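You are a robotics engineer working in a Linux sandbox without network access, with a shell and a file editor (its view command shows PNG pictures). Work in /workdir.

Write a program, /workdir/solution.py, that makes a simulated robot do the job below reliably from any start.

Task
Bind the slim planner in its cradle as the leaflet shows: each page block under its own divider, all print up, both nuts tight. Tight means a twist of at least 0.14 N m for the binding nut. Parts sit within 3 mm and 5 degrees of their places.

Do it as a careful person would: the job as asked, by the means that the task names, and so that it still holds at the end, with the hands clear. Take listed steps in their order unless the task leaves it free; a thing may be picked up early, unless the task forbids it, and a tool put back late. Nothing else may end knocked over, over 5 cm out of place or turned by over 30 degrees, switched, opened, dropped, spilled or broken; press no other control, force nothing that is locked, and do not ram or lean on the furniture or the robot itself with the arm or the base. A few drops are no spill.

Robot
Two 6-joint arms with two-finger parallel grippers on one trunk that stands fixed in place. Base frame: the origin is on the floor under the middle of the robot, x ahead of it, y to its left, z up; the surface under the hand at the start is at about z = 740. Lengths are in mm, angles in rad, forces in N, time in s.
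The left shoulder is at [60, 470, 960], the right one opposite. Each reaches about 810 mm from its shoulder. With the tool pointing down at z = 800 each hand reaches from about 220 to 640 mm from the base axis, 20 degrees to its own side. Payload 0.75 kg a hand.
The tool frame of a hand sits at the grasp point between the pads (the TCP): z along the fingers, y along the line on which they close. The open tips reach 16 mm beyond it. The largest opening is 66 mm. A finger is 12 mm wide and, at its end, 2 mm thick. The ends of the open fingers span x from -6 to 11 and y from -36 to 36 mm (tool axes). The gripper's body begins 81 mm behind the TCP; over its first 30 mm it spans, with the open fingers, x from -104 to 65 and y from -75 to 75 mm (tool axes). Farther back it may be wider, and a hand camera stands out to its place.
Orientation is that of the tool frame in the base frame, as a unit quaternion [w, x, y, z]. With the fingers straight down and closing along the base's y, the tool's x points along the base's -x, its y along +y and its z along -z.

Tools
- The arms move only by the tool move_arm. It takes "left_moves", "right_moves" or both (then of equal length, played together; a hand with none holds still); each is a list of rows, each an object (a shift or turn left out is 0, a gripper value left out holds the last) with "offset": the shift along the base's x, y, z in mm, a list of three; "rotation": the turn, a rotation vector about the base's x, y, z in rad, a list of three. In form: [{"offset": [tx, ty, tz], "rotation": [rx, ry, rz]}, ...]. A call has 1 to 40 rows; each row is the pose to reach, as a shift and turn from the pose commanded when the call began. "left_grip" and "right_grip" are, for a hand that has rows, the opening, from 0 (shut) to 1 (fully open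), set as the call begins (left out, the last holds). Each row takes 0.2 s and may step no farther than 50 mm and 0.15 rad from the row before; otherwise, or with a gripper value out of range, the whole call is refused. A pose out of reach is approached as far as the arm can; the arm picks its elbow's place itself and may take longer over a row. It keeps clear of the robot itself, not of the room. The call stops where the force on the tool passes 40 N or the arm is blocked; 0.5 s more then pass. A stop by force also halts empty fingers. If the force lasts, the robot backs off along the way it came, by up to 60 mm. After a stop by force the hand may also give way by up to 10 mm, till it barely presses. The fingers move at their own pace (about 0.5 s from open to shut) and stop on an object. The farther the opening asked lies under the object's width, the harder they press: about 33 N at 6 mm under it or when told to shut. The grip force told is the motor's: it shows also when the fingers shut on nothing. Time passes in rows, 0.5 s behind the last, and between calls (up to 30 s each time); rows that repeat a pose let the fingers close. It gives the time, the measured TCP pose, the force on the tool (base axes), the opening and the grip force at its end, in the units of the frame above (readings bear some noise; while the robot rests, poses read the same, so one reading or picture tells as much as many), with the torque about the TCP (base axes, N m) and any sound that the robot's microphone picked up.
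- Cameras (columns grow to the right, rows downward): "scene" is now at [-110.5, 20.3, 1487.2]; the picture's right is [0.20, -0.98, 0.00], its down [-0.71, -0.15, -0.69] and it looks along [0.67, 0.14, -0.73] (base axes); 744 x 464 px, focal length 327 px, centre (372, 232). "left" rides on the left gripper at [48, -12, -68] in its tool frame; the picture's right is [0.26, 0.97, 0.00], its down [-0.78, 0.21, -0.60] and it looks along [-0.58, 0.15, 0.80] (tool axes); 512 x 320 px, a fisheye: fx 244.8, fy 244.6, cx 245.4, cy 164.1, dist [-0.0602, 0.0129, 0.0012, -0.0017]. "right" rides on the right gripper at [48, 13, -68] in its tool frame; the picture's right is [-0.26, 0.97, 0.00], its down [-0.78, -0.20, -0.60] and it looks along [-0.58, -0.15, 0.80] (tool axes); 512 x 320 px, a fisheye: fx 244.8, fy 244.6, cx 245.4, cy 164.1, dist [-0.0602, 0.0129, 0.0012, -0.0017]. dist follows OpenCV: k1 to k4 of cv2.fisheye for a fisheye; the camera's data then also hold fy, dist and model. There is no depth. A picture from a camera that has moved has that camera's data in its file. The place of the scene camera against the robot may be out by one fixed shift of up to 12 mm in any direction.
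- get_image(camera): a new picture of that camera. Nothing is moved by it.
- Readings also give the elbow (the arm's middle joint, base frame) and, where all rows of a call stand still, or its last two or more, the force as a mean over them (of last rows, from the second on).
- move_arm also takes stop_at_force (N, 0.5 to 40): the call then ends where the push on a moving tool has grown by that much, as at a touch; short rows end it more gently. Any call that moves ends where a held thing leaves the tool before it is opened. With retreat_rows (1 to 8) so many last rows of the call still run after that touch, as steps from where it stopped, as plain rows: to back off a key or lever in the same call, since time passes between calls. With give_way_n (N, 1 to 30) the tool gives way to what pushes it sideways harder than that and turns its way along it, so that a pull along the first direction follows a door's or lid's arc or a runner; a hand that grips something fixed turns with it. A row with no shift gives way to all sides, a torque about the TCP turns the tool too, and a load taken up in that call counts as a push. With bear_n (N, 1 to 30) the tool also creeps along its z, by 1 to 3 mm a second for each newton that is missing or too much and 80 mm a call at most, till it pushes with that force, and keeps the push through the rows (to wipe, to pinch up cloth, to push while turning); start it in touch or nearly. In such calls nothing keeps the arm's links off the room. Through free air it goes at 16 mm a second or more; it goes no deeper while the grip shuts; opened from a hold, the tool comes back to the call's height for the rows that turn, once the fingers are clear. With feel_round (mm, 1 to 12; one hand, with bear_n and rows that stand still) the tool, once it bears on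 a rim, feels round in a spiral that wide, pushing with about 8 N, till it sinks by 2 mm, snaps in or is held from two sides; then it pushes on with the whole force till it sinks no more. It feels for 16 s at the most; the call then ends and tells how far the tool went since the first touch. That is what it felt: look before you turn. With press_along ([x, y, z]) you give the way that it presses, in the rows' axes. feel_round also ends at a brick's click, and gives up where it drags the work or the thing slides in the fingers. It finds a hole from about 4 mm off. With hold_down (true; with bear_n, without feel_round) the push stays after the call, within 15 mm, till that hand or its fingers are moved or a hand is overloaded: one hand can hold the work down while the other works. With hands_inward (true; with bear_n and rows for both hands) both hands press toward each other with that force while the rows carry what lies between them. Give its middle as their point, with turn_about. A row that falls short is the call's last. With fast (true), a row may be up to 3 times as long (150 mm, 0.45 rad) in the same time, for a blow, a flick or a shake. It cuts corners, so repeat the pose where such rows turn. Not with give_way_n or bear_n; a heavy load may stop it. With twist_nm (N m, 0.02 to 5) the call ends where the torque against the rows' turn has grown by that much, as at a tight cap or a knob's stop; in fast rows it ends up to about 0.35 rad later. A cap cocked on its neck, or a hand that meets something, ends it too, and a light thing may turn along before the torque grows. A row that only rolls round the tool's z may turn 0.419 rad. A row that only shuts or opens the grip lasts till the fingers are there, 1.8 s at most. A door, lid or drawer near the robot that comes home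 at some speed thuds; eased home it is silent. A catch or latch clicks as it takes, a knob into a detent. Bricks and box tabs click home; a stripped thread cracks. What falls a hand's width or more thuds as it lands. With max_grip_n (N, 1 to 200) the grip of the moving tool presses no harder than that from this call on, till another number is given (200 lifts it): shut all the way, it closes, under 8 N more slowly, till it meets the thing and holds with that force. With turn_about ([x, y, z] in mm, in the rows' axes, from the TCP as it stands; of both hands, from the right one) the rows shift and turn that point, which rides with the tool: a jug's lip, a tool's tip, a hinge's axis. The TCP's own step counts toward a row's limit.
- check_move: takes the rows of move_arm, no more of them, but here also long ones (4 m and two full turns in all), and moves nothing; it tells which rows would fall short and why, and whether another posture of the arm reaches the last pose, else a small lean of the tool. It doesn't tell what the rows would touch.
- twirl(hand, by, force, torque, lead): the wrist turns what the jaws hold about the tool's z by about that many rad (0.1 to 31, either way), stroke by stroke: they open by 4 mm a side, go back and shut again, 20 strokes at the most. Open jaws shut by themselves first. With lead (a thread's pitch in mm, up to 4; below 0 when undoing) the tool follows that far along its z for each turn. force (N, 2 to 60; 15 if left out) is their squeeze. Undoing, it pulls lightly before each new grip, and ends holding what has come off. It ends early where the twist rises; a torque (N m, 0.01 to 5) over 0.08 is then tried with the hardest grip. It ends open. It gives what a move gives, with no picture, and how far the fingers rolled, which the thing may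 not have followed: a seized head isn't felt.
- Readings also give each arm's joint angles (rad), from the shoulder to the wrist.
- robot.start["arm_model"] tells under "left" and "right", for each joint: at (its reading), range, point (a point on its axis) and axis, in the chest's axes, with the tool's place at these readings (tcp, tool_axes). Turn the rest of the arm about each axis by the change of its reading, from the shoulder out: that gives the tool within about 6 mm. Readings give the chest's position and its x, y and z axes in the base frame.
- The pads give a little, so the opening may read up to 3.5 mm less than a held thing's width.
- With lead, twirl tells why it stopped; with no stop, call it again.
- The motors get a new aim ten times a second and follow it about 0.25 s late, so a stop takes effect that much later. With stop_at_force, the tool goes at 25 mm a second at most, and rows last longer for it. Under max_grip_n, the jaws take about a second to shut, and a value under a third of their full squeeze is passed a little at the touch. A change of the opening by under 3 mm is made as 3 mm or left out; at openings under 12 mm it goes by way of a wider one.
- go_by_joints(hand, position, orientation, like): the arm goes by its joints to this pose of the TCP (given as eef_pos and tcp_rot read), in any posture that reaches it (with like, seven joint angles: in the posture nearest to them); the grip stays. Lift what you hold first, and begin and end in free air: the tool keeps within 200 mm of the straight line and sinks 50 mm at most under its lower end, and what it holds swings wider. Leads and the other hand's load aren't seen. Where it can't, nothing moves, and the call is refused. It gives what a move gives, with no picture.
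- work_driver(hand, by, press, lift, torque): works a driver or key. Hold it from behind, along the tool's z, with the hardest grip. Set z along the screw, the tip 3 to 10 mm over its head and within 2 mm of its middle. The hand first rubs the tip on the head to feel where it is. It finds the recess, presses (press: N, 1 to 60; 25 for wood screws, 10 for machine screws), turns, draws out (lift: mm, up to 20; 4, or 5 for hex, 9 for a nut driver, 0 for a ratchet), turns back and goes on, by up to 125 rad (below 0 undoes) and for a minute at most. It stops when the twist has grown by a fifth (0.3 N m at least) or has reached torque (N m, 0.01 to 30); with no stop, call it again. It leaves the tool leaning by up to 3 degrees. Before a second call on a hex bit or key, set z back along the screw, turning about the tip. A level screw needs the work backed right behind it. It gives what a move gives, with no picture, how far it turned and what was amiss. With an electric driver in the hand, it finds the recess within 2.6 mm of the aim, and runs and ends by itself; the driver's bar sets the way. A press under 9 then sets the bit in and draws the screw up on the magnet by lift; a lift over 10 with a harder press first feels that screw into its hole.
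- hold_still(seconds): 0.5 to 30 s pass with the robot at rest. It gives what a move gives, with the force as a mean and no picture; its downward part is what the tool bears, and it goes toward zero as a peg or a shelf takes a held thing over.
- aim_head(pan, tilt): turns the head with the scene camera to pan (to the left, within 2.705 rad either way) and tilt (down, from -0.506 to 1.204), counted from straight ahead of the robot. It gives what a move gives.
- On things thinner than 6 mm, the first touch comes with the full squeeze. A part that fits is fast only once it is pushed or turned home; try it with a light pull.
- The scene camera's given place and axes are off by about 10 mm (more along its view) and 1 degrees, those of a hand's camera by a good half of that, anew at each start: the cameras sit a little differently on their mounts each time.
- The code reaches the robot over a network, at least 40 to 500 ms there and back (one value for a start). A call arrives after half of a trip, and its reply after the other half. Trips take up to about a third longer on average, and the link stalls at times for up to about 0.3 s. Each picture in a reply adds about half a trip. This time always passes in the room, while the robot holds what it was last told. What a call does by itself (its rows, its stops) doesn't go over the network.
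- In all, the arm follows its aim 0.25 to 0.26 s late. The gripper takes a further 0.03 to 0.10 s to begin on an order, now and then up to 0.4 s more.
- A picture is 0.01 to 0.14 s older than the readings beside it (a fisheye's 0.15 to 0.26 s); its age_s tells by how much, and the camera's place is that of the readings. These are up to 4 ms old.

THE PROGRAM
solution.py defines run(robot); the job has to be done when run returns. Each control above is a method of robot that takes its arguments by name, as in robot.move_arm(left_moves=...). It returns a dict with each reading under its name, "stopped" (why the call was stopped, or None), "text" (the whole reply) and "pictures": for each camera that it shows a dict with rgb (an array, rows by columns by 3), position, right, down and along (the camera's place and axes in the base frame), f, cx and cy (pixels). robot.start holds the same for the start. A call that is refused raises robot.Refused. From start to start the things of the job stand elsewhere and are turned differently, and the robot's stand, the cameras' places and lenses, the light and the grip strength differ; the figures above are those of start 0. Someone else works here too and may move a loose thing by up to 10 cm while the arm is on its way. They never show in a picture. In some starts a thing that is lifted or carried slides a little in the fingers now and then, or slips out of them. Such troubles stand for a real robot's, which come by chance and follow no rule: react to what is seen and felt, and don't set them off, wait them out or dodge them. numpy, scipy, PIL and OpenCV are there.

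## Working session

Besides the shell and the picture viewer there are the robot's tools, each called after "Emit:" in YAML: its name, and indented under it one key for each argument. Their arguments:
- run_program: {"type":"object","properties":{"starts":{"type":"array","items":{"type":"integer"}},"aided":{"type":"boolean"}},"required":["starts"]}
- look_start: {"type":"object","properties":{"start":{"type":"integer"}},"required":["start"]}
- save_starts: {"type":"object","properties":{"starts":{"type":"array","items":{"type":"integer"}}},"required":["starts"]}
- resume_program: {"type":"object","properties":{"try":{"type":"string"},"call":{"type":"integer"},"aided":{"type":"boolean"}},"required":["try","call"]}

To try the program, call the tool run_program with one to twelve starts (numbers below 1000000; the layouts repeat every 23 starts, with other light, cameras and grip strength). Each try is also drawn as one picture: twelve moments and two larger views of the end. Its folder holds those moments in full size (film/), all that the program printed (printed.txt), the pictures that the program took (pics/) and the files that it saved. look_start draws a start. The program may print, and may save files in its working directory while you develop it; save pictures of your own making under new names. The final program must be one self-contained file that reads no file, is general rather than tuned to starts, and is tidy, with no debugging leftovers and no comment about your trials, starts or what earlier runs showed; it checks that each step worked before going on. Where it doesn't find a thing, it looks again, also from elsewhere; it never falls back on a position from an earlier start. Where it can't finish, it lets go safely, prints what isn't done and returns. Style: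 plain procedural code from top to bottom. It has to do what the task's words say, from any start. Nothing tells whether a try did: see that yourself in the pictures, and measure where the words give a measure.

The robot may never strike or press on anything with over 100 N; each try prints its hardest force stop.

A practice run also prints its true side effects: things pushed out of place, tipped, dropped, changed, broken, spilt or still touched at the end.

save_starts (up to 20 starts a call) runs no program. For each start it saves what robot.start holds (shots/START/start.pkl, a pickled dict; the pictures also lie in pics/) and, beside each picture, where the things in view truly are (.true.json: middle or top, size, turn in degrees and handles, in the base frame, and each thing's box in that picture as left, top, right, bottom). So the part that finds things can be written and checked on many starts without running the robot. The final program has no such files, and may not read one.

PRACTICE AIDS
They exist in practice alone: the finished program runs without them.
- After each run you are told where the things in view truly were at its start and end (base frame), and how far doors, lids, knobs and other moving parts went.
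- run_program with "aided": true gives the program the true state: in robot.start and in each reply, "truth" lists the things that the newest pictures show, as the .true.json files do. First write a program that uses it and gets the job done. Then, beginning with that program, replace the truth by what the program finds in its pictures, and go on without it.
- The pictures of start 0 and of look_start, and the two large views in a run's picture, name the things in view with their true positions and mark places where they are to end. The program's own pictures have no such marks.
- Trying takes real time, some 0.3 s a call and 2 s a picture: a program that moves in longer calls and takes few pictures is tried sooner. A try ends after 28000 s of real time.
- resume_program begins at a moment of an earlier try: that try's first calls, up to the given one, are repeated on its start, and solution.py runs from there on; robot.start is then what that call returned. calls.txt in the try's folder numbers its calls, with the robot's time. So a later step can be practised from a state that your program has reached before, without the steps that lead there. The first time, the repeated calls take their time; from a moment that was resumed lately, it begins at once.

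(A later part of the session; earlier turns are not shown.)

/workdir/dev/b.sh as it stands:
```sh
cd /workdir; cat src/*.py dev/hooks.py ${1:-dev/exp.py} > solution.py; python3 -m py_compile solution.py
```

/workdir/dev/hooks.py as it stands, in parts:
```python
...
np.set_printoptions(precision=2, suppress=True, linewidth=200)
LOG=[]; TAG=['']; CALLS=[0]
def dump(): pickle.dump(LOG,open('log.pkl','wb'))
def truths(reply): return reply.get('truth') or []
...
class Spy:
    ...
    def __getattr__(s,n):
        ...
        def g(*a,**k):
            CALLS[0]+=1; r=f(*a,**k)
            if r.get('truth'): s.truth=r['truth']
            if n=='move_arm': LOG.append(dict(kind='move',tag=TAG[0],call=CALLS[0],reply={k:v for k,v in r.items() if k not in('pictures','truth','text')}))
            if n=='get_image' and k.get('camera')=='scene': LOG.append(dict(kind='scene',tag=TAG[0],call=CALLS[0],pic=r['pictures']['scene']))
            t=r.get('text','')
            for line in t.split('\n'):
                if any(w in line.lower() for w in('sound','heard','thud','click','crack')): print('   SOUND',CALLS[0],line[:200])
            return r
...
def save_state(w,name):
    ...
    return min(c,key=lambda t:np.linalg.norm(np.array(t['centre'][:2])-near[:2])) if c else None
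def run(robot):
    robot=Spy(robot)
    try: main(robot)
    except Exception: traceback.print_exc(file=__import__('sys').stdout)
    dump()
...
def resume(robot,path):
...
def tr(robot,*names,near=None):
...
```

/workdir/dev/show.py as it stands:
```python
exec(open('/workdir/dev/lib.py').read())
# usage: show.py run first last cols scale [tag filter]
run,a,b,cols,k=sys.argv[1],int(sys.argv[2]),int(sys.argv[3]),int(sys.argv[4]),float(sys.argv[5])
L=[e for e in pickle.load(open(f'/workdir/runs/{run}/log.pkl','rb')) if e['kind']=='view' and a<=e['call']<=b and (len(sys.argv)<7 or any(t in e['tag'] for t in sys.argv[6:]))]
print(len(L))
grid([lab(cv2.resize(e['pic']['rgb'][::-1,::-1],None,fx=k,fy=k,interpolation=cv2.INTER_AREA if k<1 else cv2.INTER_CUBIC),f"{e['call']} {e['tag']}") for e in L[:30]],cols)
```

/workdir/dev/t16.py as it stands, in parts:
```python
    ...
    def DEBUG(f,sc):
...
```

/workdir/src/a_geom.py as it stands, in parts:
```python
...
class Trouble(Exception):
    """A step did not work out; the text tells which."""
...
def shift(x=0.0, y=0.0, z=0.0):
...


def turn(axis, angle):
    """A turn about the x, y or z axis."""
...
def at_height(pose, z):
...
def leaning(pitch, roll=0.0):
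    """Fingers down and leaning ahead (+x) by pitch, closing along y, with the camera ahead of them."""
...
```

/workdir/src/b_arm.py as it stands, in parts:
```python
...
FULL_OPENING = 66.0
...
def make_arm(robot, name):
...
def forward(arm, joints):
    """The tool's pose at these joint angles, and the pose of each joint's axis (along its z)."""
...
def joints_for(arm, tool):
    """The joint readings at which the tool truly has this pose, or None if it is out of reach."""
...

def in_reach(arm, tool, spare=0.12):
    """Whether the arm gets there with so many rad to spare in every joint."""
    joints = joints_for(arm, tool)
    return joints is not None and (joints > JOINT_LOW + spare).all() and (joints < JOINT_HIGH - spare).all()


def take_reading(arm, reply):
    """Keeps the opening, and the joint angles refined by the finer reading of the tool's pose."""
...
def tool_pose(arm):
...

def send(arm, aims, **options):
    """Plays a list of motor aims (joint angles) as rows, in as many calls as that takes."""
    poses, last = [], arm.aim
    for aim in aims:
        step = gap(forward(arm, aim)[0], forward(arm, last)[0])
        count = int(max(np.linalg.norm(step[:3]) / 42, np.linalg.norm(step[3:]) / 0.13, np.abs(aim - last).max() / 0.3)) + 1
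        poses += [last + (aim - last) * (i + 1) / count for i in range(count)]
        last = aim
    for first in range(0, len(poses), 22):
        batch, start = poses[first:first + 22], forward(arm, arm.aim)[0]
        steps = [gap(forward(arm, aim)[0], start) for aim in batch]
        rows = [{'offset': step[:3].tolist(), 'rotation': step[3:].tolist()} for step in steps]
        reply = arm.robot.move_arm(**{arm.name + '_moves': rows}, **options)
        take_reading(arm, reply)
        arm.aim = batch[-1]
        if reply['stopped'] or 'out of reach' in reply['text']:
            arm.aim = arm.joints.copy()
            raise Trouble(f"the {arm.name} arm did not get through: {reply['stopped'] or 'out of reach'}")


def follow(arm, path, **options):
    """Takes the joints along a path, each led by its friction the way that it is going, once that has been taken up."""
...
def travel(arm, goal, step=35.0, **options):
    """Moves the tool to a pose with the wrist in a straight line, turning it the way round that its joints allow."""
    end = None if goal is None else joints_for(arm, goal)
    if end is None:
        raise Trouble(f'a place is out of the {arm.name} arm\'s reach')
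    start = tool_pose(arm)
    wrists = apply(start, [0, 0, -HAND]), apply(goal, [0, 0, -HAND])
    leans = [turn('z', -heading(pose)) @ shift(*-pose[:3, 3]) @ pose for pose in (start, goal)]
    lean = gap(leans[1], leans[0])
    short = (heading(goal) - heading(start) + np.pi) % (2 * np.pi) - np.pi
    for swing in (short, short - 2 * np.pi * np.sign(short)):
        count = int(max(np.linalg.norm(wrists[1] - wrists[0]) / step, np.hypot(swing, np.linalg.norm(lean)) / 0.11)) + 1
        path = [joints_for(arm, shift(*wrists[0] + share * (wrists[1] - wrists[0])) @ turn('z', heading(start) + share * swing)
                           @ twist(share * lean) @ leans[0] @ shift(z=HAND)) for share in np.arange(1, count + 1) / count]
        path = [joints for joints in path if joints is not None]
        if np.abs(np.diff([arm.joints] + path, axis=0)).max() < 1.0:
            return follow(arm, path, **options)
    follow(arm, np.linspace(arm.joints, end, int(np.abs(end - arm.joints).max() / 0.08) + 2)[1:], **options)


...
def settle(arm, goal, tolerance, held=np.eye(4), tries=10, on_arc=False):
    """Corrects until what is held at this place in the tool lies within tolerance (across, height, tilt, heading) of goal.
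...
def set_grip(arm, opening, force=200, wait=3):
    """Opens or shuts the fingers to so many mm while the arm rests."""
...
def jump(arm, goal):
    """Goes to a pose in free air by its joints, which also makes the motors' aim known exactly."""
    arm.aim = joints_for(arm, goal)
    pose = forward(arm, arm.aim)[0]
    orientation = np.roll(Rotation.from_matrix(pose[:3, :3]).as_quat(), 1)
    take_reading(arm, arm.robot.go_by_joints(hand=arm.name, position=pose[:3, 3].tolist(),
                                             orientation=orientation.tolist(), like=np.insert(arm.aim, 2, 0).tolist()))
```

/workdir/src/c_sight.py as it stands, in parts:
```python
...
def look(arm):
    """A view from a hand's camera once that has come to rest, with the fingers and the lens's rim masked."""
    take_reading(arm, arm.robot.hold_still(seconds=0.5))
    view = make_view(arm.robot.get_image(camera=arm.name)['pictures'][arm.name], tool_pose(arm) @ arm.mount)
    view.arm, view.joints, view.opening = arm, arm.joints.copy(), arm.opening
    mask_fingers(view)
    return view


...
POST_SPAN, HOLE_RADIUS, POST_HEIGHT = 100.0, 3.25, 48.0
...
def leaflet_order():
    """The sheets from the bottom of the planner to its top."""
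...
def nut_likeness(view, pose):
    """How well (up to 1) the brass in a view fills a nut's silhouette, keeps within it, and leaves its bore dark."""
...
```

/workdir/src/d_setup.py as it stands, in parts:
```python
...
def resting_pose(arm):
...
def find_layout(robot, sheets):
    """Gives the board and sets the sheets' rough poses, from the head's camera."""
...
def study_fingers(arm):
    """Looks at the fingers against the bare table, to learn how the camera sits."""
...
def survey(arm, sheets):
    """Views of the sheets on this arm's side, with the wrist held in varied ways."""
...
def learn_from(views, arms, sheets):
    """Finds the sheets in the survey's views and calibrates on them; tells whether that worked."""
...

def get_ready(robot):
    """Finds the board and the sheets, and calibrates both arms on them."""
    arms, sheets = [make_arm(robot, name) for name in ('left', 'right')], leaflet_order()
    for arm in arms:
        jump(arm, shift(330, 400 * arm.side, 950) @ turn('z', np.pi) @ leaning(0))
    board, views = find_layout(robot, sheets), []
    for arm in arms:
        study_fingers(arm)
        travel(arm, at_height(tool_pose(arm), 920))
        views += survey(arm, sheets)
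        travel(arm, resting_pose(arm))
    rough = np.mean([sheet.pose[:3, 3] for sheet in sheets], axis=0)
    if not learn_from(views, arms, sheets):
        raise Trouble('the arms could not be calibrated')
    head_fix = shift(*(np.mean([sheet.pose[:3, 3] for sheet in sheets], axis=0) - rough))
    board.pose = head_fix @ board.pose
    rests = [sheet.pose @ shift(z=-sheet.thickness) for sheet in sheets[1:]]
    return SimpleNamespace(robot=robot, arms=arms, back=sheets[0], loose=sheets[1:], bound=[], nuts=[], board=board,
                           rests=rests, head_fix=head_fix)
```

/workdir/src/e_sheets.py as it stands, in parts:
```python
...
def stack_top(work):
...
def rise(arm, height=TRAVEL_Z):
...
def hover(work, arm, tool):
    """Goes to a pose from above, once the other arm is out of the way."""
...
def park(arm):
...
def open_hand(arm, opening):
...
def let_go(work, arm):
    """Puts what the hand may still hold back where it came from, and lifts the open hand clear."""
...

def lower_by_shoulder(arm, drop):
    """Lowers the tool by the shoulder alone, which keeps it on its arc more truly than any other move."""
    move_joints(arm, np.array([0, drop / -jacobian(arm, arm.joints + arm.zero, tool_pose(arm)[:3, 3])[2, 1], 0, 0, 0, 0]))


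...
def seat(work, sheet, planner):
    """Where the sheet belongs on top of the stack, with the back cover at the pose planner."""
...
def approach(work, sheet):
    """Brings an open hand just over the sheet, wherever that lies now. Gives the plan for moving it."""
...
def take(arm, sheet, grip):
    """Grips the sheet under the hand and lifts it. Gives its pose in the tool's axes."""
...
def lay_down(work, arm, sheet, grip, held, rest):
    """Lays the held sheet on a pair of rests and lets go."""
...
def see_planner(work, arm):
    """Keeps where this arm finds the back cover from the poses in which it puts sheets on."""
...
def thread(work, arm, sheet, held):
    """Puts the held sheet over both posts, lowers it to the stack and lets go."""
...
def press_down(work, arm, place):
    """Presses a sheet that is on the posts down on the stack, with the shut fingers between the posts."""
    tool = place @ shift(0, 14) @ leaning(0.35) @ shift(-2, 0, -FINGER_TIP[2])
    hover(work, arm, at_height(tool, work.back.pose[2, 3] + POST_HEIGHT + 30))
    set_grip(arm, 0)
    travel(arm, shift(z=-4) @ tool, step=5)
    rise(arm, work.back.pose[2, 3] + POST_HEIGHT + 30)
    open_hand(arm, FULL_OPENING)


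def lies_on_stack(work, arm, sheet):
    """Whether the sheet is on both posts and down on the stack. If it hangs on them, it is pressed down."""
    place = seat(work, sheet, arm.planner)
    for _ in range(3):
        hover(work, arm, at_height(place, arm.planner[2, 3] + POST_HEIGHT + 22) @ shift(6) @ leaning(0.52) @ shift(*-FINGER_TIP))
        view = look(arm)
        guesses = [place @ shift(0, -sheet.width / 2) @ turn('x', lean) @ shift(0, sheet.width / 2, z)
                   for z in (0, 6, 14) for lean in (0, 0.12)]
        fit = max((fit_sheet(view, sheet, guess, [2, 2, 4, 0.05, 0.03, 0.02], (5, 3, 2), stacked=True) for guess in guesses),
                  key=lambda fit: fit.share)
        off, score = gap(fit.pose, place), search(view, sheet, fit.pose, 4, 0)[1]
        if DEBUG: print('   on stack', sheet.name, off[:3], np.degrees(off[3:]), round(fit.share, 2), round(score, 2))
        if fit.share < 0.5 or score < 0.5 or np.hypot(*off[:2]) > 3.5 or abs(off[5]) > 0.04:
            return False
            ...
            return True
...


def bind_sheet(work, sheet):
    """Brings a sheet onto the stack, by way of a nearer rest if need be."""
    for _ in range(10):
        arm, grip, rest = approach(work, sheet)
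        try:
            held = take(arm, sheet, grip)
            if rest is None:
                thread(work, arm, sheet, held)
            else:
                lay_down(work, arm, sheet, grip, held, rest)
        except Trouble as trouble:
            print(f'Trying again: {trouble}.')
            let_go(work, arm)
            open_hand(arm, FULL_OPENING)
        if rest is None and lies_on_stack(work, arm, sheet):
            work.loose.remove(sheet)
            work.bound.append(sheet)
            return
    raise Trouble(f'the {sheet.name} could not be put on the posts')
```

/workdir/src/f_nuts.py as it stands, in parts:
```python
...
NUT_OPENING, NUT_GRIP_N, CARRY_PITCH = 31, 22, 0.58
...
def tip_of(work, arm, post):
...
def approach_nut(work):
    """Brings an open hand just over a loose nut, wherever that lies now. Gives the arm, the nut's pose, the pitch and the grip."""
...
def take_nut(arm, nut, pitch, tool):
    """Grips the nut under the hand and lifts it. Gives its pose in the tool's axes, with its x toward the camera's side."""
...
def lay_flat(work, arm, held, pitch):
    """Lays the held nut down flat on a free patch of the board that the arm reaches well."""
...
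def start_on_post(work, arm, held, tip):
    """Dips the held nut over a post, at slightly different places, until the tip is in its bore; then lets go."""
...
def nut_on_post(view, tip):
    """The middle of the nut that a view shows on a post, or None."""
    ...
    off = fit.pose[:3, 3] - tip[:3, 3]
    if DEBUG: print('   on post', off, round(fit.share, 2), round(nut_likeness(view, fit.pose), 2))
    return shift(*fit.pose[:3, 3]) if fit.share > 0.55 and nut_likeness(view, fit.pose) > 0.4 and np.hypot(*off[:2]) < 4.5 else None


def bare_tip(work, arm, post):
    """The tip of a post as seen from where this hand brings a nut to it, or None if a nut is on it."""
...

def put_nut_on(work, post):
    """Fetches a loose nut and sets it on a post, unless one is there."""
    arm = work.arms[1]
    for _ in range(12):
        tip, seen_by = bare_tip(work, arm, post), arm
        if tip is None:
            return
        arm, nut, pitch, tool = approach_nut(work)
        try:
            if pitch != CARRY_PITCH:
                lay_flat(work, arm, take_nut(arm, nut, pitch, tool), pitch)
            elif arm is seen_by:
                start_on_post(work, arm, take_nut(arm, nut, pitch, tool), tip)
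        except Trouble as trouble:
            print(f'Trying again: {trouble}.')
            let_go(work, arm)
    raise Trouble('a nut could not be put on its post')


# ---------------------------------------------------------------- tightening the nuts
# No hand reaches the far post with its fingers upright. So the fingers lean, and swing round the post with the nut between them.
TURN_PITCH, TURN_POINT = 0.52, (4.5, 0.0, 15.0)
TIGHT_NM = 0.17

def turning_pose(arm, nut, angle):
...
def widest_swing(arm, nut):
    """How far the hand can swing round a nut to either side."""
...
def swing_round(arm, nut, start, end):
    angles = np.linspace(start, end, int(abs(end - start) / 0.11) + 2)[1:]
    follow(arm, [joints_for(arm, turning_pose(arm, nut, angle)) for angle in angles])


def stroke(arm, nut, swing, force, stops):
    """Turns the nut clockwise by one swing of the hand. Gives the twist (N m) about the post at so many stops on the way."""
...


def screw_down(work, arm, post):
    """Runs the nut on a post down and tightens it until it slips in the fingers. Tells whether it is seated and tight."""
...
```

Emit:
resume_program:
  try: "017_start0"
  call: 531
  aided: true

```text
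start 0: the program ran to its end; ended at 943 s after 139 calls; force stops 0; side effects: none; picture: runs/032_start0/film.png
truly, at the start (base frame, mm): page block middle [480.0, -207.0, 760.0], turned -90.0 degrees; tab divider middle [480.0, 299.0, 758.0], turned -90.0 degrees; page block middle [622.0, 270.0, 760.0], turned 0.0 degrees; tab divider middle [480.0, -121.0, 758.0], turned -90.0 degrees; page block middle [480.0, 213.0, 760.0], turned -90.0 degrees; tab divider middle [480.0, -301.0, 758.0], turned -90.0 degrees; page block middle [622.0, 80.0, 760.0], turned 0.0 degrees; tab divider middle [480.0, 119.0, 758.0], turned -90.0 degrees; planner front cover middle [625.0, -110.0, 758.0], turned 0.0 degrees; binding nut middle [674.0, -305.0, 754.0], turned 144.0 degrees; binding nut middle [579.0, -237.0, 754.0], turned -172.0 degrees; planner back cover middle [485.0, 0.0, 788.0], turned -90.0 degrees; binding board middle [525.0, 0.0, 753.0], turned -90.0 degrees
truly, at the end (base frame, mm): page block middle [486.0, 4.0, 778.0], turned -90.0 degrees; planner front cover middle [486.0, 0.0, 803.0], turned -90.0 degrees; binding nut middle [535.0, 21.0, 814.0], turned 133.0 degrees; binding nut middle [435.0, 21.0, 814.0], turned -100.0 degrees; planner back cover middle [485.0, 0.0, 788.0], turned -90.0 degrees; binding board middle [525.0, 0.0, 753.0], turned -90.0 degrees; planner leaflet middle [803.0, 11.0, 873.0], turned -89.0 degrees
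   on post [-0.46 -1.03  1.31] 0.4 -1.19
  [547] find_nut [ 668.84 -301.75  757.69    0.      0.    -58.13]
  [559] approach_nut right [ 668.38 -301.36  757.18] tilt 0 pitch 0.58 heading 32 j [0.2  0.9  1.26 0.44 0.45 2.43]
   dip (0, 0) [-0.15 -0.47  1.24] 0.98 [ 1.8   0.15 12.38] 0
   on post [ 0.44 -0.45  1.99] 0.98 0.78
   TRUE nding nut [536.0, 20.0, 814.0] yaw 133.0 tilt 0 z [809.0, 819.0] | nding nut [561.0, -291.0, 754.0] yaw -172.0 tilt 0 z [749.0, 759.0]
   on post [-0.28 -2.22  1.16] 0.4 -1.07
  [637] find_nut [ 554.53 -289.54  757.99   -0.     -0.   -103.3 ]
  [647] approach_nut right [ 554.45 -289.96  757.68] tilt 0 pitch 0.58 heading -43 j [ 0.56  0.8   1.46 -0.77  0.87 -1.33]
   dip (0, 0) [ 0.11 -0.84  0.93] 0.99 [ 1.43  0.16 13.23] 1
   on post [ 0.23 -1.54  1.14] 1.0 0.79
   TRUE nding nut [535.0, 21.0, 814.0] yaw 133.0 tilt 0 z [809.0, 819.0] | nding nut [435.0, 21.0, 814.0] yaw -100.0 tilt 0 z [809.0, 819.0]
STATE on 670
```

```bash
cd /workdir && cat > dev/exp.py <<'E'
def main(robot):
    global DEBUG; DEBUG=lambda *a:0
    w=resume(robot,'/workdir/runs/032_start0/state_on.pkl'); L,R=w.arms
    for post in w.back.holes[::-1]:
        print(widest_swing(L,tip_of(w,L,post)), widest_swing(R,tip_of(w,R,post)))
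        print(screw_down(w,L,post)); tr(robot,'nut')
    for a in w.arms: park(a)
E
sh dev/b.sh
```

```text
(no output)
```

Emit:
resume_program:
  try: "032_start0"
  call: 670
  aided: true

```text
start 0: the program ran to its end; ended at 1832 s after 414 calls; force stops 0; side effects: none; picture: runs/033_start0/film.png
truly, at the start (base frame, mm): page block middle [480.0, -207.0, 760.0], turned -90.0 degrees; tab divider middle [480.0, 299.0, 758.0], turned -90.0 degrees; page block middle [622.0, 270.0, 760.0], turned 0.0 degrees; tab divider middle [480.0, -121.0, 758.0], turned -90.0 degrees; page block middle [480.0, 213.0, 760.0], turned -90.0 degrees; tab divider middle [480.0, -301.0, 758.0], turned -90.0 degrees; page block middle [622.0, 80.0, 760.0], turned 0.0 degrees; tab divider middle [480.0, 119.0, 758.0], turned -90.0 degrees; planner front cover middle [625.0, -110.0, 758.0], turned 0.0 degrees; binding nut middle [674.0, -305.0, 754.0], turned 144.0 degrees; binding nut middle [579.0, -237.0, 754.0], turned -172.0 degrees; planner back cover middle [485.0, 0.0, 788.0], turned -90.0 degrees; binding board middle [525.0, 0.0, 753.0], turned -90.0 degrees
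truly, at the end (base frame, mm): page block middle [484.0, 4.0, 769.0], turned -91.0 degrees; tab divider middle [485.0, 0.0, 774.0], turned -91.0 degrees; page block middle [486.0, 4.0, 778.0], turned -91.0 degrees; tab divider middle [485.0, 0.0, 783.0], turned -91.0 degrees; page block middle [485.0, 3.0, 787.0], turned -91.0 degrees; tab divider middle [485.0, 0.0, 792.0], turned -91.0 degrees; page block middle [485.0, 4.0, 796.0], turned -91.0 degrees; tab divider middle [485.0, 0.0, 801.0], turned -91.0 degrees; planner front cover middle [485.0, 0.0, 803.0], turned -91.0 degrees; binding nut middle [535.0, 20.0, 810.0], turned 110.0 degrees; binding nut middle [435.0, 21.0, 810.0], turned -130.0 degrees; caddy middle [335.0, -730.0, 757.0], turned -90.0 degrees; burnisher middle [185.0, -690.0, 752.0], turned -86.0 degrees
0.30000000000000004
   on post [-0.39 -0.51  0.25] 0.93 0.75
   stroke 0 [-0.04 -0.05]
   stroke 1 [-0.04 -0.04]
   stroke 2 [0.01 0.01]
   on post [-0.92 -0.78 -0.16] 0.95 0.8
   stroke 3 [-0.06  0.  ]
   stroke 4 [-0.05 -0.03]
   stroke 5 [-0.04 -0.07]
   on post [-1.26 -0.17 -0.86] 0.92 0.77
  [732] settle failed (1.0, 1.0, 0.02, 0.1) [ 2.8   1.24  3.01 -0.21  0.07 -0.01]
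   stroke 6 [-0.05 -0.04]
   stroke 7 [-0.04 -0.09]
   stroke 8 [ 0.01 -0.05]
   on post [-1.02  0.07 -1.82] 0.9 0.82
   stroke 9 [-0.02 -0.01]
   stroke 10 [-0.04  0.03]
   stroke 11 [-0.12  0.02]
   on post [-1.21 -0.07 -2.27] 0.86 0.74
   stroke 12 [-0.04  0.  ]
   stroke 13 [-0.   -0.06]
   stroke 14 [0.02 0.01]
   on post [-0.97  0.07 -2.79] 0.93 0.82
   stroke 15 [-0.03 -0.01]
   stroke 16 [ 0.01 -0.02]
   stroke 17 [-0.01  0.03]
   on post [-1.75  0.13 -3.27] 0.86 0.71
   stroke 18 [-0.05  0.05]
   stroke 19 [-0.08  0.  ]
   stroke 20 [-0.05 -0.07]
   on post [-1.42  0.04 -3.72] 0.81 0.59
   stroke 21 [-0.05 -0.  ]
   stroke 22 [-0.04  0.02]
   stroke 23 [-0.02  0.22]
   on post [-1.3  -0.33 -4.25] 0.76 0.63
   stroke 24 [ 0.21  0.03 -0.03  0.2   0.09 -0.04  0.08]
   stroke 25 [ 0.16 -0.01 -0.03  0.13  0.07  0.02  0.05]
   stroke 26 [ 0.25  0.07 -0.05  0.11  0.08 -0.04 -0.05]
   on post [-1.19 -0.69 -4.21] 0.73 0.51
True
   TRUE nding nut [535.0, 21.0, 810.0] yaw 110.0 tilt 0 z [805.0, 815.0] | nding nut [435.0, 21.0, 814.0] yaw -101.0 tilt 0 z [809.0, 819.0]
1.25 1.1500000000000001
   on post [-0.85  0.35 -0.17] 0.88 0.74
   stroke 0 [-0.04  0.03]
   stroke 1 [-0.01 -0.01]
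   stroke 2 [-0.07 -0.02]
   on post [-1.01 -0.   -0.7 ] 0.93 0.82
   stroke 3 [-0.08 -0.03]
   stroke 4 [-0.04  0.07]
   stroke 5 [-0.04  0.03]
   on post [-1.12 -0.35 -1.77] 0.92 0.81
   stroke 6 [-0.06 -0.01]
   stroke 7 [-0.1   0.04]
   stroke 8 [-0.14  0.07]
   on post [-0.58 -0.4  -2.83] 0.93 0.79
   stroke 9 [-0.1   0.02]
   stroke 10 [-0.1  -0.01]
   stroke 11 [-0.1  -0.01]
   on post [-0.51 -0.41 -3.8 ] 0.8 0.73
   stroke 12 [-0.05  0.05]
   stroke 13 [-0.05  0.02]
   stroke 14 [-0.05  0.06]
   on post [-0.52 -0.63 -4.48] 0.77 0.63
   stroke 15 [-0.07  0.13]
   stroke 16 [ 0.12  0.16  0.19  0.03 -0.04 -0.04  0.15  0.09 -0.02  0.22  0.21]
   stroke 17 [ 0.13 -0.07  0.15  0.08  0.01 -0.09  0.21  0.02  0.02  0.26  0.22]
   on post [-0.44  0.09 -4.84] 0.8 0.55
True
   TRUE nding nut [535.0, 20.0, 810.0] yaw 110.0 tilt 0 z [805.0, 815.0] | nding nut [435.0, 21.0, 810.0] yaw -130.0 tilt 0 z [805.0, 815.0]
```

```bash
cd /workdir && python3 - <<'E'
s=open('src/f_nuts.py').read()
old=s[s.index("def stroke("):]
new='''def twists_on_swing(arm, nut, swing, stops):
    """Swings the hand clockwise round a nut. Gives the twist (N m) about the post as read at so many stops on the way."""
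    twists, angles = [], np.linspace(swing, -swing, stops + 1)
    for start, end in zip(angles, angles[1:]):
        swing_round(arm, nut, start, end)
        twists.append(-np.dot(arm.reply[arm.name + '_wrist_torque'], tool_pose(arm)[:3, 2]) / np.cos(TURN_PITCH))
    return np.array(twists)


def stroke(arm, nut, swing, force, stops):
    """Grips the nut, turns it by one swing of the hand, lets go and swings back. Gives the twists that were read."""
    settle(arm, turning_pose(arm, nut, swing), (1.0, 1.3, 0.02, 0.1), tries=15)
    set_grip(arm, 0, force, wait=5)
    if not 15 < arm.opening < 22:
        raise Trouble('the fingers missed the nut')
    twists = twists_on_swing(arm, nut, swing, stops)
    open_hand(arm, NUT_OPENING)
    swing_round(arm, nut, -swing, swing)
    return twists


def screw_down(work, post):
    """Runs the nut on a post down and turns it until it slips in the fingers at a twist well over what counts as tight."""
    arm = max(work.arms, key=lambda arm: widest_swing(arm, tip_of(work, arm, work.back.holes[1])))
    tip = tip_of(work, arm, post)
    swing, nut, heights, peaks = widest_swing(arm, tip), shift(z=-2) @ tip, [], []
    open_hand(arm, NUT_OPENING)
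    hover(work, arm, shift(z=18) @ turning_pose(arm, tip, swing))
    idle = np.median(twists_on_swing(arm, shift(z=18) @ tip, swing, 5))
    swing_round(arm, shift(z=18) @ tip, -swing, swing)
    for count in range(int(45 / swing)):
        if count % 3 == 0:
            seen = nut_on_post(look(arm), tip)
            nut = nut if seen is None else seen
            heights.append(nut[2, 3])
        if count == 0:
            travel(arm, turning_pose(arm, nut, swing), step=6)
        low = nut[2, 3] < tip[2, 3] - 3 or len(heights) > 2 and heights[-3] - heights[-1] < 0.5 * swing
        twists = stroke(arm, nut, swing, TURN_GRIP_N + 6 * (len(peaks) > 4), int(swing / 0.11) if low or peaks else 2) - idle
        if DEBUG: print('   stroke', count, round(idle, 2), twists.max().round(2), end=';')
        peaks += [twists.max()] * int(twists.max() > 0.7 * TIGHT_NM)
        if np.sum(np.greater(peaks, TIGHT_NM)) >= 2:
            break
    else:
        raise Trouble('a nut does not get tight')
    seen = nut_on_post(look(arm), tip)
    rise(arm)
    if (nut if seen is None else seen)[2, 3] > tip[2, 3] - 1.5:
        raise Trouble('a nut binds before it is down on the cover')
'''
s=s.replace(old,new).replace("TIGHT_NM = 0.17","TURN_GRIP_N, TIGHT_NM = 25, 0.21")
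s=s.replace("""    if DEBUG: print('   on post', off, round(fit.share, 2), round(nut_likeness(view, fit.pose), 2))""","""    if DEBUG: print('   on post', off.round(1), round(fit.share, 2), round(nut_likeness(view, fit.pose), 2))""")
old=s[s.index("def put_nut_on("):s.index("# ---------------------------------------------------------------- tightening")]
new='''def put_nut_on(work, post):
    """Fetches a loose nut and sets it on a post, unless one is there."""
    arm = work.arms[1]
    for _ in range(12):
        try:
            tip, seen_by = bare_tip(work, arm, post), arm
            if tip is None:
                return
            arm, nut, pitch, tool = approach_nut(work)
            if pitch != CARRY_PITCH:
                lay_flat(work, arm, take_nut(arm, nut, pitch, tool), pitch)
            elif arm is seen_by:
                start_on_post(work, arm, take_nut(arm, nut, pitch, tool), tip)
        except Trouble as trouble:
            recover(work, trouble)
    raise Trouble('a nut could not be put on its post')


'''
s=s.replace(old,new)
open('src/f_nuts.py','w').write(s)

s=open('src/e_sheets.py').read()
old=s[s.index("def bind_sheet("):]
new='''def bind_sheet(work, sheet):
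    """Brings a sheet onto the stack, by way of a nearer rest if need be."""
    brought_by = None
    for _ in range(12):
        try:
            if brought_by and lies_on_stack(work, brought_by, sheet):
                work.loose.remove(sheet)
                work.bound.append(sheet)
                return
            brought_by = None
            arm, grip, rest = approach(work, sheet)
            held = take(arm, sheet, grip)
            if rest is None:
                brought_by = arm
                thread(work, arm, sheet, held)
            else:
                lay_down(work, arm, sheet, grip, held, rest)
        except Trouble as trouble:
            recover(work, trouble)
    raise Trouble(f'the {sheet.name} could not be put on the posts')
'''
s=s.replace(old,new)
s=s.replace('''    place = seat(work, sheet, arm.planner)
    for _ in range(3):
        hover(''','''    place = seat(work, sheet, arm.planner)
    for _ in range(3):
        if arm.opening < FULL_OPENING - 2:
            open_hand(arm, FULL_OPENING)
        hover(''')
s=s.replace('''    rise(arm, work.back.pose[2, 3] + POST_HEIGHT + 30)
    open_hand(arm, FULL_OPENING)
''','''    rise(arm, work.back.pose[2, 3] + POST_HEIGHT + 30)
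''')
s=s.replace('''def lower_by_shoulder(''','''def recover(work, trouble):
    print(f'Trying again: {trouble}.')
    for arm in work.arms:
        let_go(work, arm)


def lower_by_shoulder(''')
open('src/e_sheets.py','w').write(s)

s=open('src/d_setup.py').read()
old=s[s.index("def get_ready("):]
new='''def get_ready(work):
    """Finds the board and the sheets, and calibrates both arms on them."""
    sheets, views = leaflet_order(), []
    for arm in work.arms:
        jump(arm, shift(330, 400 * arm.side, 950) @ turn('z', np.pi) @ leaning(0))
    work.board = find_layout(work.robot, sheets)
    for arm in work.arms:
        study_fingers(arm)
        travel(arm, at_height(tool_pose(arm), 920))
        views += survey(arm, sheets)
        travel(arm, resting_pose(arm))
    rough = np.mean([sheet.pose[:3, 3] for sheet in sheets], axis=0)
    if not learn_from(views, work.arms, sheets):
        raise Trouble('the arms could not be calibrated')
    work.head_fix = shift(*(np.mean([sheet.pose[:3, 3] for sheet in sheets], axis=0) - rough))
    work.board.pose = work.head_fix @ work.board.pose
    work.back, work.loose = sheets[0], sheets[1:]
    work.rests = [sheet.pose @ shift(z=-sheet.thickness) for sheet in work.loose]
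'''
s=s.replace(old,new)
open('src/d_setup.py','w').write(s)

s=open('src/b_arm.py').read()
s=s.replace('''def send(arm, aims, **options):''','''def order(arm, control, **arguments):
    """Calls one of the robot's controls and keeps this arm's readings."""
    try:
        take_reading(arm, getattr(arm.robot, control)(**arguments))
    except arm.robot.Refused as refusal:
        raise Trouble(f'the robot refused a move ({refusal})') from None
    return arm.reply


def send(arm, aims, **options):''')
s=s.replace('''        reply = arm.robot.move_arm(**{arm.name + '_moves': rows}, **options)
        take_reading(arm, reply)
''','''        reply = order(arm, 'move_arm', **{arm.name + '_moves': rows}, **options)
''')
old=s[s.index("    arm.aim = joints_for(arm, goal)\n"):]
new='''    aim = joints_within_reach(arm, goal)
    pose = forward(arm, aim)[0]
    orientation = np.roll(Rotation.from_matrix(pose[:3, :3]).as_quat(), 1)
    order(arm, 'go_by_joints', hand=arm.name, position=pose[:3, 3].tolist(), orientation=orientation.tolist(),
          like=np.insert(aim, 2, 0).tolist())
    arm.aim = aim

'''
s=s.replace(old,new)
s=s.replace('''    end = None if goal is None else joints_for(arm, goal)
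    if end is None:
        raise Trouble(f'a place is out of the {arm.name} arm\\'s reach')
    start = tool_pose(arm)
''','''    start, end = tool_pose(arm), joints_within_reach(arm, goal)
''')
s=s.replace('''def in_reach(''','''def joints_within_reach(arm, tool):
    joints = None if tool is None else joints_for(arm, tool)
    if joints is None:
        raise Trouble(f'a place is out of the reach of the {arm.name} arm')
    return joints


def in_reach(''')
open('src/b_arm.py','w').write(s)
s=open('src/f_nuts.py').read()
s=s.replace("follow(arm, [joints_for(arm, turning_pose(arm, nut, angle)) for angle in angles])","follow(arm, [joints_within_reach(arm, turning_pose(arm, nut, angle)) for angle in angles])")
open('src/f_nuts.py','w').write(s)
s=open('src/c_sight.py').read()
s=s.replace("take_reading(arm, arm.robot.hold_still(seconds=0.5))","order(arm, 'hold_still', seconds=0.5)")
open('src/c_sight.py','w').write(s)

open('src/g_job.py','w').write('''

# ---------------------------------------------------------------- the job

def prepare(work):
    get_ready(work)
    for arm in work.arms:
        see_planner(work, arm)


def close_up(work):
    press_down(work, work.arms[1], stack_top(work))


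def tighten(work, post):
    try:
        screw_down(work, post)
    except Trouble as trouble:
        recover(work, trouble)
        put_nut_on(work, post)
        screw_down(work, post)


def persist(work, step, *things):
    """Does a step, and begins it anew up to twice if it goes wrong."""
    for _ in range(2):
        try:
            return step(work, *things)
        except Trouble as trouble:
            recover(work, trouble)
    return step(work, *things)


def bind_planner(work):
    """Does the leaflet's steps in their order, and strikes each off the list of what is left."""
    persist(work, prepare)
    for sheet in list(work.loose):
        bind_sheet(work, sheet)
        work.left.remove(sheet.name)
    persist(work, close_up)
    posts = work.back.holes[::-1]
    for post in posts:
        put_nut_on(work, post)
    work.left.remove('putting the nuts on')
    for post in [*posts, *posts]:
        persist(work, tighten, post)
    work.left.remove('tightening the nuts')


def run(robot):
    work = SimpleNamespace(robot=robot, arms=[make_arm(robot, name) for name in ('left', 'right')], bound=[], nuts=[],
                           left=[sheet.name for sheet in leaflet_order()[1:]] + ['putting the nuts on', 'tightening the nuts'])
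    try:
        bind_planner(work)
        print('The planner is bound.')
    except Trouble as trouble:
        print(f'Stopped: {trouble}. Not done: {", ".join(work.left)}.')
    for arm in work.arms:
        let_go(work, arm)
        try:
            park(arm)
        except Trouble as trouble:
            print(f'The hand stays where it is: {trouble}.')
''')
s=open('dev/hooks.py').read()
s=s.replace("def run(robot):\n    robot=Spy(robot)","job=run\ndef run(robot):\n    robot=Spy(robot)")
s=s.replace("            if n=='move_arm': LOG.append(dict(kind='move',tag=TAG[0],call=CALLS[0],reply={k:v for k,v in r.items() if k not in('pictures','truth','text')}))\n","            if n=='move_arm': MOVES.append(dict(tag=TAG[0],call=CALLS[0],reply={k:v for k,v in r.items() if k not in('pictures','truth','text')}))\n")
s=s.replace("LOG=[]; TAG","MOVES=[]; LOG=[]; TAG").replace("def dump(): pickle.dump(LOG,open('log.pkl','wb'))","def dump(): pickle.dump(LOG,open('log.pkl','wb')); pickle.dump(MOVES,open('moves.pkl','wb'))")
s+='''
def checkpoint(name,label):
    f=globals()[name]
    def g(w,*a):
        save_state(w,f'{CALLS[0]}'); print(label(w,*a)); return f(w,*a)
    globals()[name]=g
checkpoint('bind_sheet',lambda w,s:s.name); checkpoint('put_nut_on',lambda w,p:f'nut {p[0]}'); checkpoint('screw_down',lambda w,p:f'screw {p[0]}')
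def cal_debug(sightings,errors): print('   calib',len(sightings),np.median(np.abs(errors)).round(2),np.percentile(np.abs(errors),90).round(2),'z',np.mean([s.pose[2,3]-s.thickness for _,s,_ in sightings]).round(1))
'''
open('dev/hooks.py','w').write(s)
E
cat > dev/full.py <<'E'
def main(robot):
    global DEBUG; DEBUG=cal_debug
    job(robot)
    print('SUMMARY calls',CALLS[0])
E
sh dev/b.sh dev/full.py; df -h /workdir | tail -1; du -sh runs
```

```text
/dev/vda        252G  2.7G   79G   4% /
1.2G	runs
```

Emit:
run_program:
  starts: [6,1]
  aided: true

```text
start 6: the program ran to its end; ended at 1665 s after 901 calls; force stops 0; side effects: none; picture: runs/034_start6/film.png
truly, at the start (base frame, mm): page block middle [480.0, -207.0, 760.0], turned -90.0 degrees; tab divider middle [480.0, 299.0, 758.0], turned -90.0 degrees; page block middle [622.0, 270.0, 760.0], turned 0.0 degrees; tab divider middle [480.0, -121.0, 758.0], turned -90.0 degrees; page block middle [480.0, 213.0, 760.0], turned -90.0 degrees; tab divider middle [480.0, -301.0, 758.0], turned -90.0 degrees; page block middle [622.0, 80.0, 760.0], turned 0.0 degrees; tab divider middle [480.0, 119.0, 758.0], turned -90.0 degrees; planner front cover middle [625.0, -110.0, 758.0], turned 0.0 degrees; binding nut middle [653.0, -390.0, 749.0], turned 95.0 degrees; binding nut middle [494.0, -394.0, 749.0], turned 5.0 degrees; planner back cover middle [485.0, 0.0, 788.0], turned -90.0 degrees; binding board middle [525.0, 0.0, 753.0], turned -90.0 degrees; planner leaflet middle [802.0, 68.0, 873.0], turned -86.0 degrees
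truly, at the end (base frame, mm): page block middle [483.0, -205.0, 782.0], turned -178.0 degrees; tab divider middle [480.0, 300.0, 758.0], turned -90.0 degrees; page block middle [622.0, 270.0, 760.0], turned 0.0 degrees; tab divider middle [480.0, -120.0, 758.0], turned -90.0 degrees; page block middle [480.0, 214.0, 760.0], turned -90.0 degrees; tab divider middle [480.0, -300.0, 758.0], turned -90.0 degrees; page block middle [622.0, 80.0, 760.0], turned 0.0 degrees; tab divider middle [480.0, 120.0, 758.0], turned -90.0 degrees; planner front cover middle [625.0, -110.0, 758.0], turned 0.0 degrees; binding nut middle [653.0, -390.0, 749.0], turned 95.0 degrees; binding nut middle [494.0, -394.0, 749.0], turned 5.0 degrees; caddy middle [335.0, -730.0, 757.0], turned -90.0 degrees; burnisher middle [185.0, -690.0, 752.0], turned -86.0 degrees
   calib 59 0.47 1.29 z 759.4
   calib 65 0.45 1.34 z 759.4
   calib 65 0.46 1.3 z 759.5
  [121] see_planner [-0.39  0.26  0.74  0.    0.   -0.08]
  [130] see_planner [-0.4  -0.49  0.55  0.    0.    0.  ]
STATE 130 130 pink block
  [138] approach pink block right at [ 475.39 -207.61  765.61    0.      0.     -0.04] tip [ 6.   0.  -7.5] rest None
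  [145] see_held [ 0.72  0.73  0.94 -0.5  -1.17 -0.32] open 50.2
  [150] see_held [ 0.13  0.06 -3.72 -0.51 -3.16 -0.16] open 50.2
  [173] see_held [-0.04  0.03 -0.06 -0.05 -0.02 -0.01] open 50.2
  [176] see_held [ 0.21  0.02 -0.15 -0.02 -0.61  0.03] open 50.2
  [176] start_on_posts True [-1.31 -0.66 -8.44 -1.14  0.4   0.3 ]
Trying again: the right arm did not get through: stopped in row 6 (right hand): the held thing left the tool; the commanded pose is now the measured one.
  [181] let_go 
  [188] let_go 
   on stack pink block [-1.18 -0.22  2.14] [ 0.41  0.59 -0.08] 0.07 0.0
Trying again: the pink block is not to be found.
  [253] let_go 
  [255] let_go 
Trying again: the pink block is not to be found.
  [317] let_go 
  [319] let_go 
Trying again: the pink block is not to be found.
  [381] let_go 
  [383] let_go 
Trying again: the pink block is not to be found.
  [445] let_go 
  [447] let_go 
Trying again: the pink block is not to be found.
  [508] let_go 
  [511] let_go 
Trying again: the pink block is not to be found.
  [572] let_go 
  [574] let_go 
Trying again: the pink block is not to be found.
  [636] let_go 
  [638] let_go 
Trying again: the pink block is not to be found.
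  [700] let_go 
  [702] let_go 
Trying again: the pink block is not to be found.
  [764] let_go 
  [766] let_go 
Trying again: the pink block is not to be found.
  [828] let_go 
  [830] let_go 
Trying again: the pink block is not to be found.
  [892] let_go 
  [894] let_go 
Stopped: the pink block could not be put on the posts. Not done: pink block, pink divider, yellow block, yellow divider, green block, green divider, blue block, blue divider, front cover, putting the nuts on, tightening the nuts.
  [896] let_go 
  [901] let_go 
SUMMARY calls 901

start 1: the program ran to its end; ended at 461 s after 368 calls; force stops 0; side effects: none; picture: runs/034_start1/film.png
truly, at the start (base frame, mm): page block middle [480.0, -207.0, 760.0], turned -90.0 degrees; tab divider middle [480.0, 299.0, 758.0], turned -90.0 degrees; page block middle [622.0, 270.0, 760.0], turned 0.0 degrees; tab divider middle [480.0, -121.0, 758.0], turned -90.0 degrees; page block middle [480.0, 213.0, 760.0], turned -90.0 degrees; tab divider middle [480.0, -301.0, 758.0], turned -90.0 degrees; page block middle [622.0, 80.0, 760.0], turned 0.0 degrees; tab divider middle [480.0, 119.0, 758.0], turned -90.0 degrees; planner front cover middle [625.0, -110.0, 758.0], turned 0.0 degrees; binding nut middle [690.0, -309.0, 745.0], turned 85.0 degrees; binding nut middle [519.0, -358.0, 754.0], turned 116.0 degrees; planner back cover middle [485.0, 0.0, 788.0], turned -90.0 degrees; binding board middle [525.0, 0.0, 753.0], turned -90.0 degrees
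truly, at the end (base frame, mm): page block middle [488.0, 17.0, 769.0], turned -90.0 degrees; tab divider middle [488.0, 13.0, 774.0], turned -90.0 degrees; page block middle [625.0, 281.0, 760.0], turned 0.0 degrees; tab divider middle [482.0, -109.0, 758.0], turned -90.0 degrees; page block middle [483.0, 225.0, 760.0], turned -90.0 degrees; tab divider middle [481.0, -289.0, 758.0], turned -90.0 degrees; page block middle [624.0, 91.0, 760.0], turned 0.0 degrees; tab divider middle [483.0, 131.0, 758.0], turned -90.0 degrees; planner front cover middle [627.0, -99.0, 758.0], turned 0.0 degrees; binding nut middle [690.0, -309.0, 745.0], turned 85.0 degrees; binding nut middle [519.0, -346.0, 754.0], turned 116.0 degrees; caddy middle [335.0, -730.0, 757.0], turned -90.0 degrees; burnisher middle [185.0, -690.0, 752.0], turned -86.0 degrees
 pink divider
  [182] approach pink divider left at [487.43 297.19 759.83   0.     0.    -1.02] tip [ 6.   0.  -5.5] rest None
  [187] see_held [-0.09 -0.89  0.52 -1.25 -0.52  0.16] open 50.2
  [192] see_held [-0.65  0.07  0.08 -0.66 -0.73  0.06] open 50.2
Trying again: the pink divider has slid in the fingers.
  [199] let_go 
  [201] let_go 
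   on stack pink divider [ 1.02  0.44 -1.08] [-0.08  1.58 -0.09] 0.55 0.13
  [214] approach pink divider left at [490.03 295.35 759.34   0.     0.    -0.62] tip [ 6.   0.  -5.5] rest None
  [221] see_held [ 0.07 -0.08  0.98  0.47 -0.44 -0.04] open 50.2
  [226] see_held [-0.15  0.08  0.37 -0.56 -0.47  0.12] open 50.2
  [235] see_held [-0.66  0.03 -0.52 -0.38 -0.32 -0.02] open 50.2
  [242] see_held [ 1.72 -0.05  1.21  0.43  0.87  0.07] open 50.2
  [248] see_held [-1.85  0.05 -1.3  -0.46 -1.01 -0.04] open 50.2
  [258] see_held [ 0.26 -0.04  0.01  0.2   0.24 -0.01] open 50.2
  [262] see_held [0.95 0.02 1.51 1.48 0.12 0.03] open 50.2
  [262] start_on_posts True [-0.21  0.4  -9.94  3.38  1.36 -0.1 ]
   on stack pink divider [-0.35  1.9  -0.02] [ 1.68  0.64 -0.19] 0.44 0.5
  [281] approach pink divider right at [484.    -0.81 776.95   0.     0.    -0.95] tip [-24.   0.  -2.] rest [ 479.31 -212.57   -0.96]
Trying again: the fingers did not get the pink divider by its edges.
  [292] let_go 
  [298] let_go 
  [311] approach pink divider left at [488.46  11.91 775.97  -6.6   -0.06  -1.26] tip [-14.   0.  -2.] rest [487.75 297.76  -1.07]
Trying again: the fingers did not get the pink divider by its edges.
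  [320] let_go 
  [322] let_go 
Trying again: no grip reaches the pink divider.
  [330] let_go 
  [332] let_go 
Trying again: no grip reaches the pink divider.
  [334] let_go 
  [336] let_go 
Trying again: no grip reaches the pink divider.
  [338] let_go 
  [340] let_go 
Trying again: no grip reaches the pink divider.
  [343] let_go 
  [345] let_go 
Trying again: no grip reaches the pink divider.
  [347] let_go 
  [349] let_go 
Trying again: no grip reaches the pink divider.
  [352] let_go 
  [354] let_go 
Trying again: no grip reaches the pink divider.
  [356] let_go 
  [358] let_go 
Trying again: no grip reaches the pink divider.
  [361] let_go 
  [363] let_go 
Stopped: the pink divider could not be put on the posts. Not done: pink divider, yellow block, yellow divider, green block, green divider, blue block, blue divider, front cover, putting the nuts on, tightening the nuts.
  [365] let_go 
  [368] let_go 
SUMMARY calls 368
```

```bash
cd /workdir && python3 dev/show.py 034_start6 138 215 4 0.75 && cp m.png m1.png && python3 dev/show.py 034_start1 160 282 5 0.62; head -22 runs/034_start1/printed.txt; python3 - <<'E'
import pickle
for m in pickle.load(open('runs/034_start6/moves.pkl','rb')):
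    if 173<=m['call']<=188: r=m['reply']; print(m['call'],m['tag'],r['right_eef_pos'],r['right_grip_width'],r['right_grasp_force'],r['right_wrist_force'],r['stopped'])
E
```

```text
9
20
   calib 69 0.44 1.2 z 759.2
   calib 70 0.4 1.09 z 759.2
   calib 72 0.39 1.07 z 759.1
  [121] see_planner [-0.31  0.13  0.9   0.    0.    0.01]
  [130] see_planner [-0.42 -0.32  0.98  0.    0.    0.03]
STATE 130 130 pink block
  [139] approach pink block right at [ 479.16 -212.59  765.62    0.      0.     -0.98] tip [ 6.   0.  -7.5] rest None
  [146] see_held [-0.71  1.31  1.1  -1.05 -1.59 -0.26] open 50.2
  [151] see_held [ 0.42  0.17 -0.49 -0.12  0.84  0.27] open 50.2
  [163] see_held [ 0.05  0.04 -0.22 -0.13  0.13  0.01] open 50.2
  [166] see_held [ 0.15 -0.02  0.01  0.13 -1.31  0.05] open 50.2
  [166] start_on_posts True [ -0.95  -1.32 -11.95  -1.07  -0.23  -0.01]
   on stack pink block [-0.23 -0.13 -1.05] [ 0.36 -0.13 -0.16] 0.77 0.84
STATE 172 172 pink divider
  [182] approach pink divider left at [487.43 297.19 759.83   0.     0.    -1.02] tip [ 6.   0.  -5.5] rest None
  [187] see_held [-0.09 -0.89  0.52 -1.25 -0.52  0.16] open 50.2
  [192] see_held [-0.65  0.07  0.08 -0.66 -0.73  0.06] open 50.2
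Trying again: the pink divider has slid in the fingers.
  [199] let_go 
  [201] let_go 
   on stack pink divider [ 1.02  0.44 -1.08] [-0.08  1.58 -0.09] 0.55 0.13
  [214] approach pink divider left at [490.03 295.35 759.34   0.     0.    -0.62] tip [ 6.   0.  -5.5] rest None
174 start_on_posts [481.4, 4.1, 823.3] 50.2 12.8 [-4.4, -5.9, 2.7] None
177  [483.5, 5.9, 813.3] 50.2 13.0 [-0.5, 1.6, 8.1] None
178  [483.3, 5.2, 803.1] 45.4 12.8 [-5.2, -6.4, 5.0] None
179  [482.5, 5.4, 785.3] 6.7 6.1 [-2.6, -2.7, -0.4] stopped in row 6 (right hand): the held thing left the tool; the commanded pose is now the measured one
180 let_go [482.3, 4.7, 785.4] 6.2 12.1 [-4.8, -6.0, -0.7] None
182 let_go [486.4, 10.9, 889.7] 6.2 11.4 [2.0, 0.9, -4.5] None
184 let_go [479.1, -205.2, 872.7] 6.2 11.8 [5.1, 4.4, -2.6] None
185 let_go [478.2, -206.2, 776.7] 6.5 11.7 [0.0, -0.5, 5.1] None
186 let_go [478.6, -206.1, 776.0] 30.2 0.1 [-1.9, -2.2, -0.5] None
187 let_go [478.7, -204.0, 873.8] 30.2 0.1 [-0.2, 0.1, -3.7] None
```

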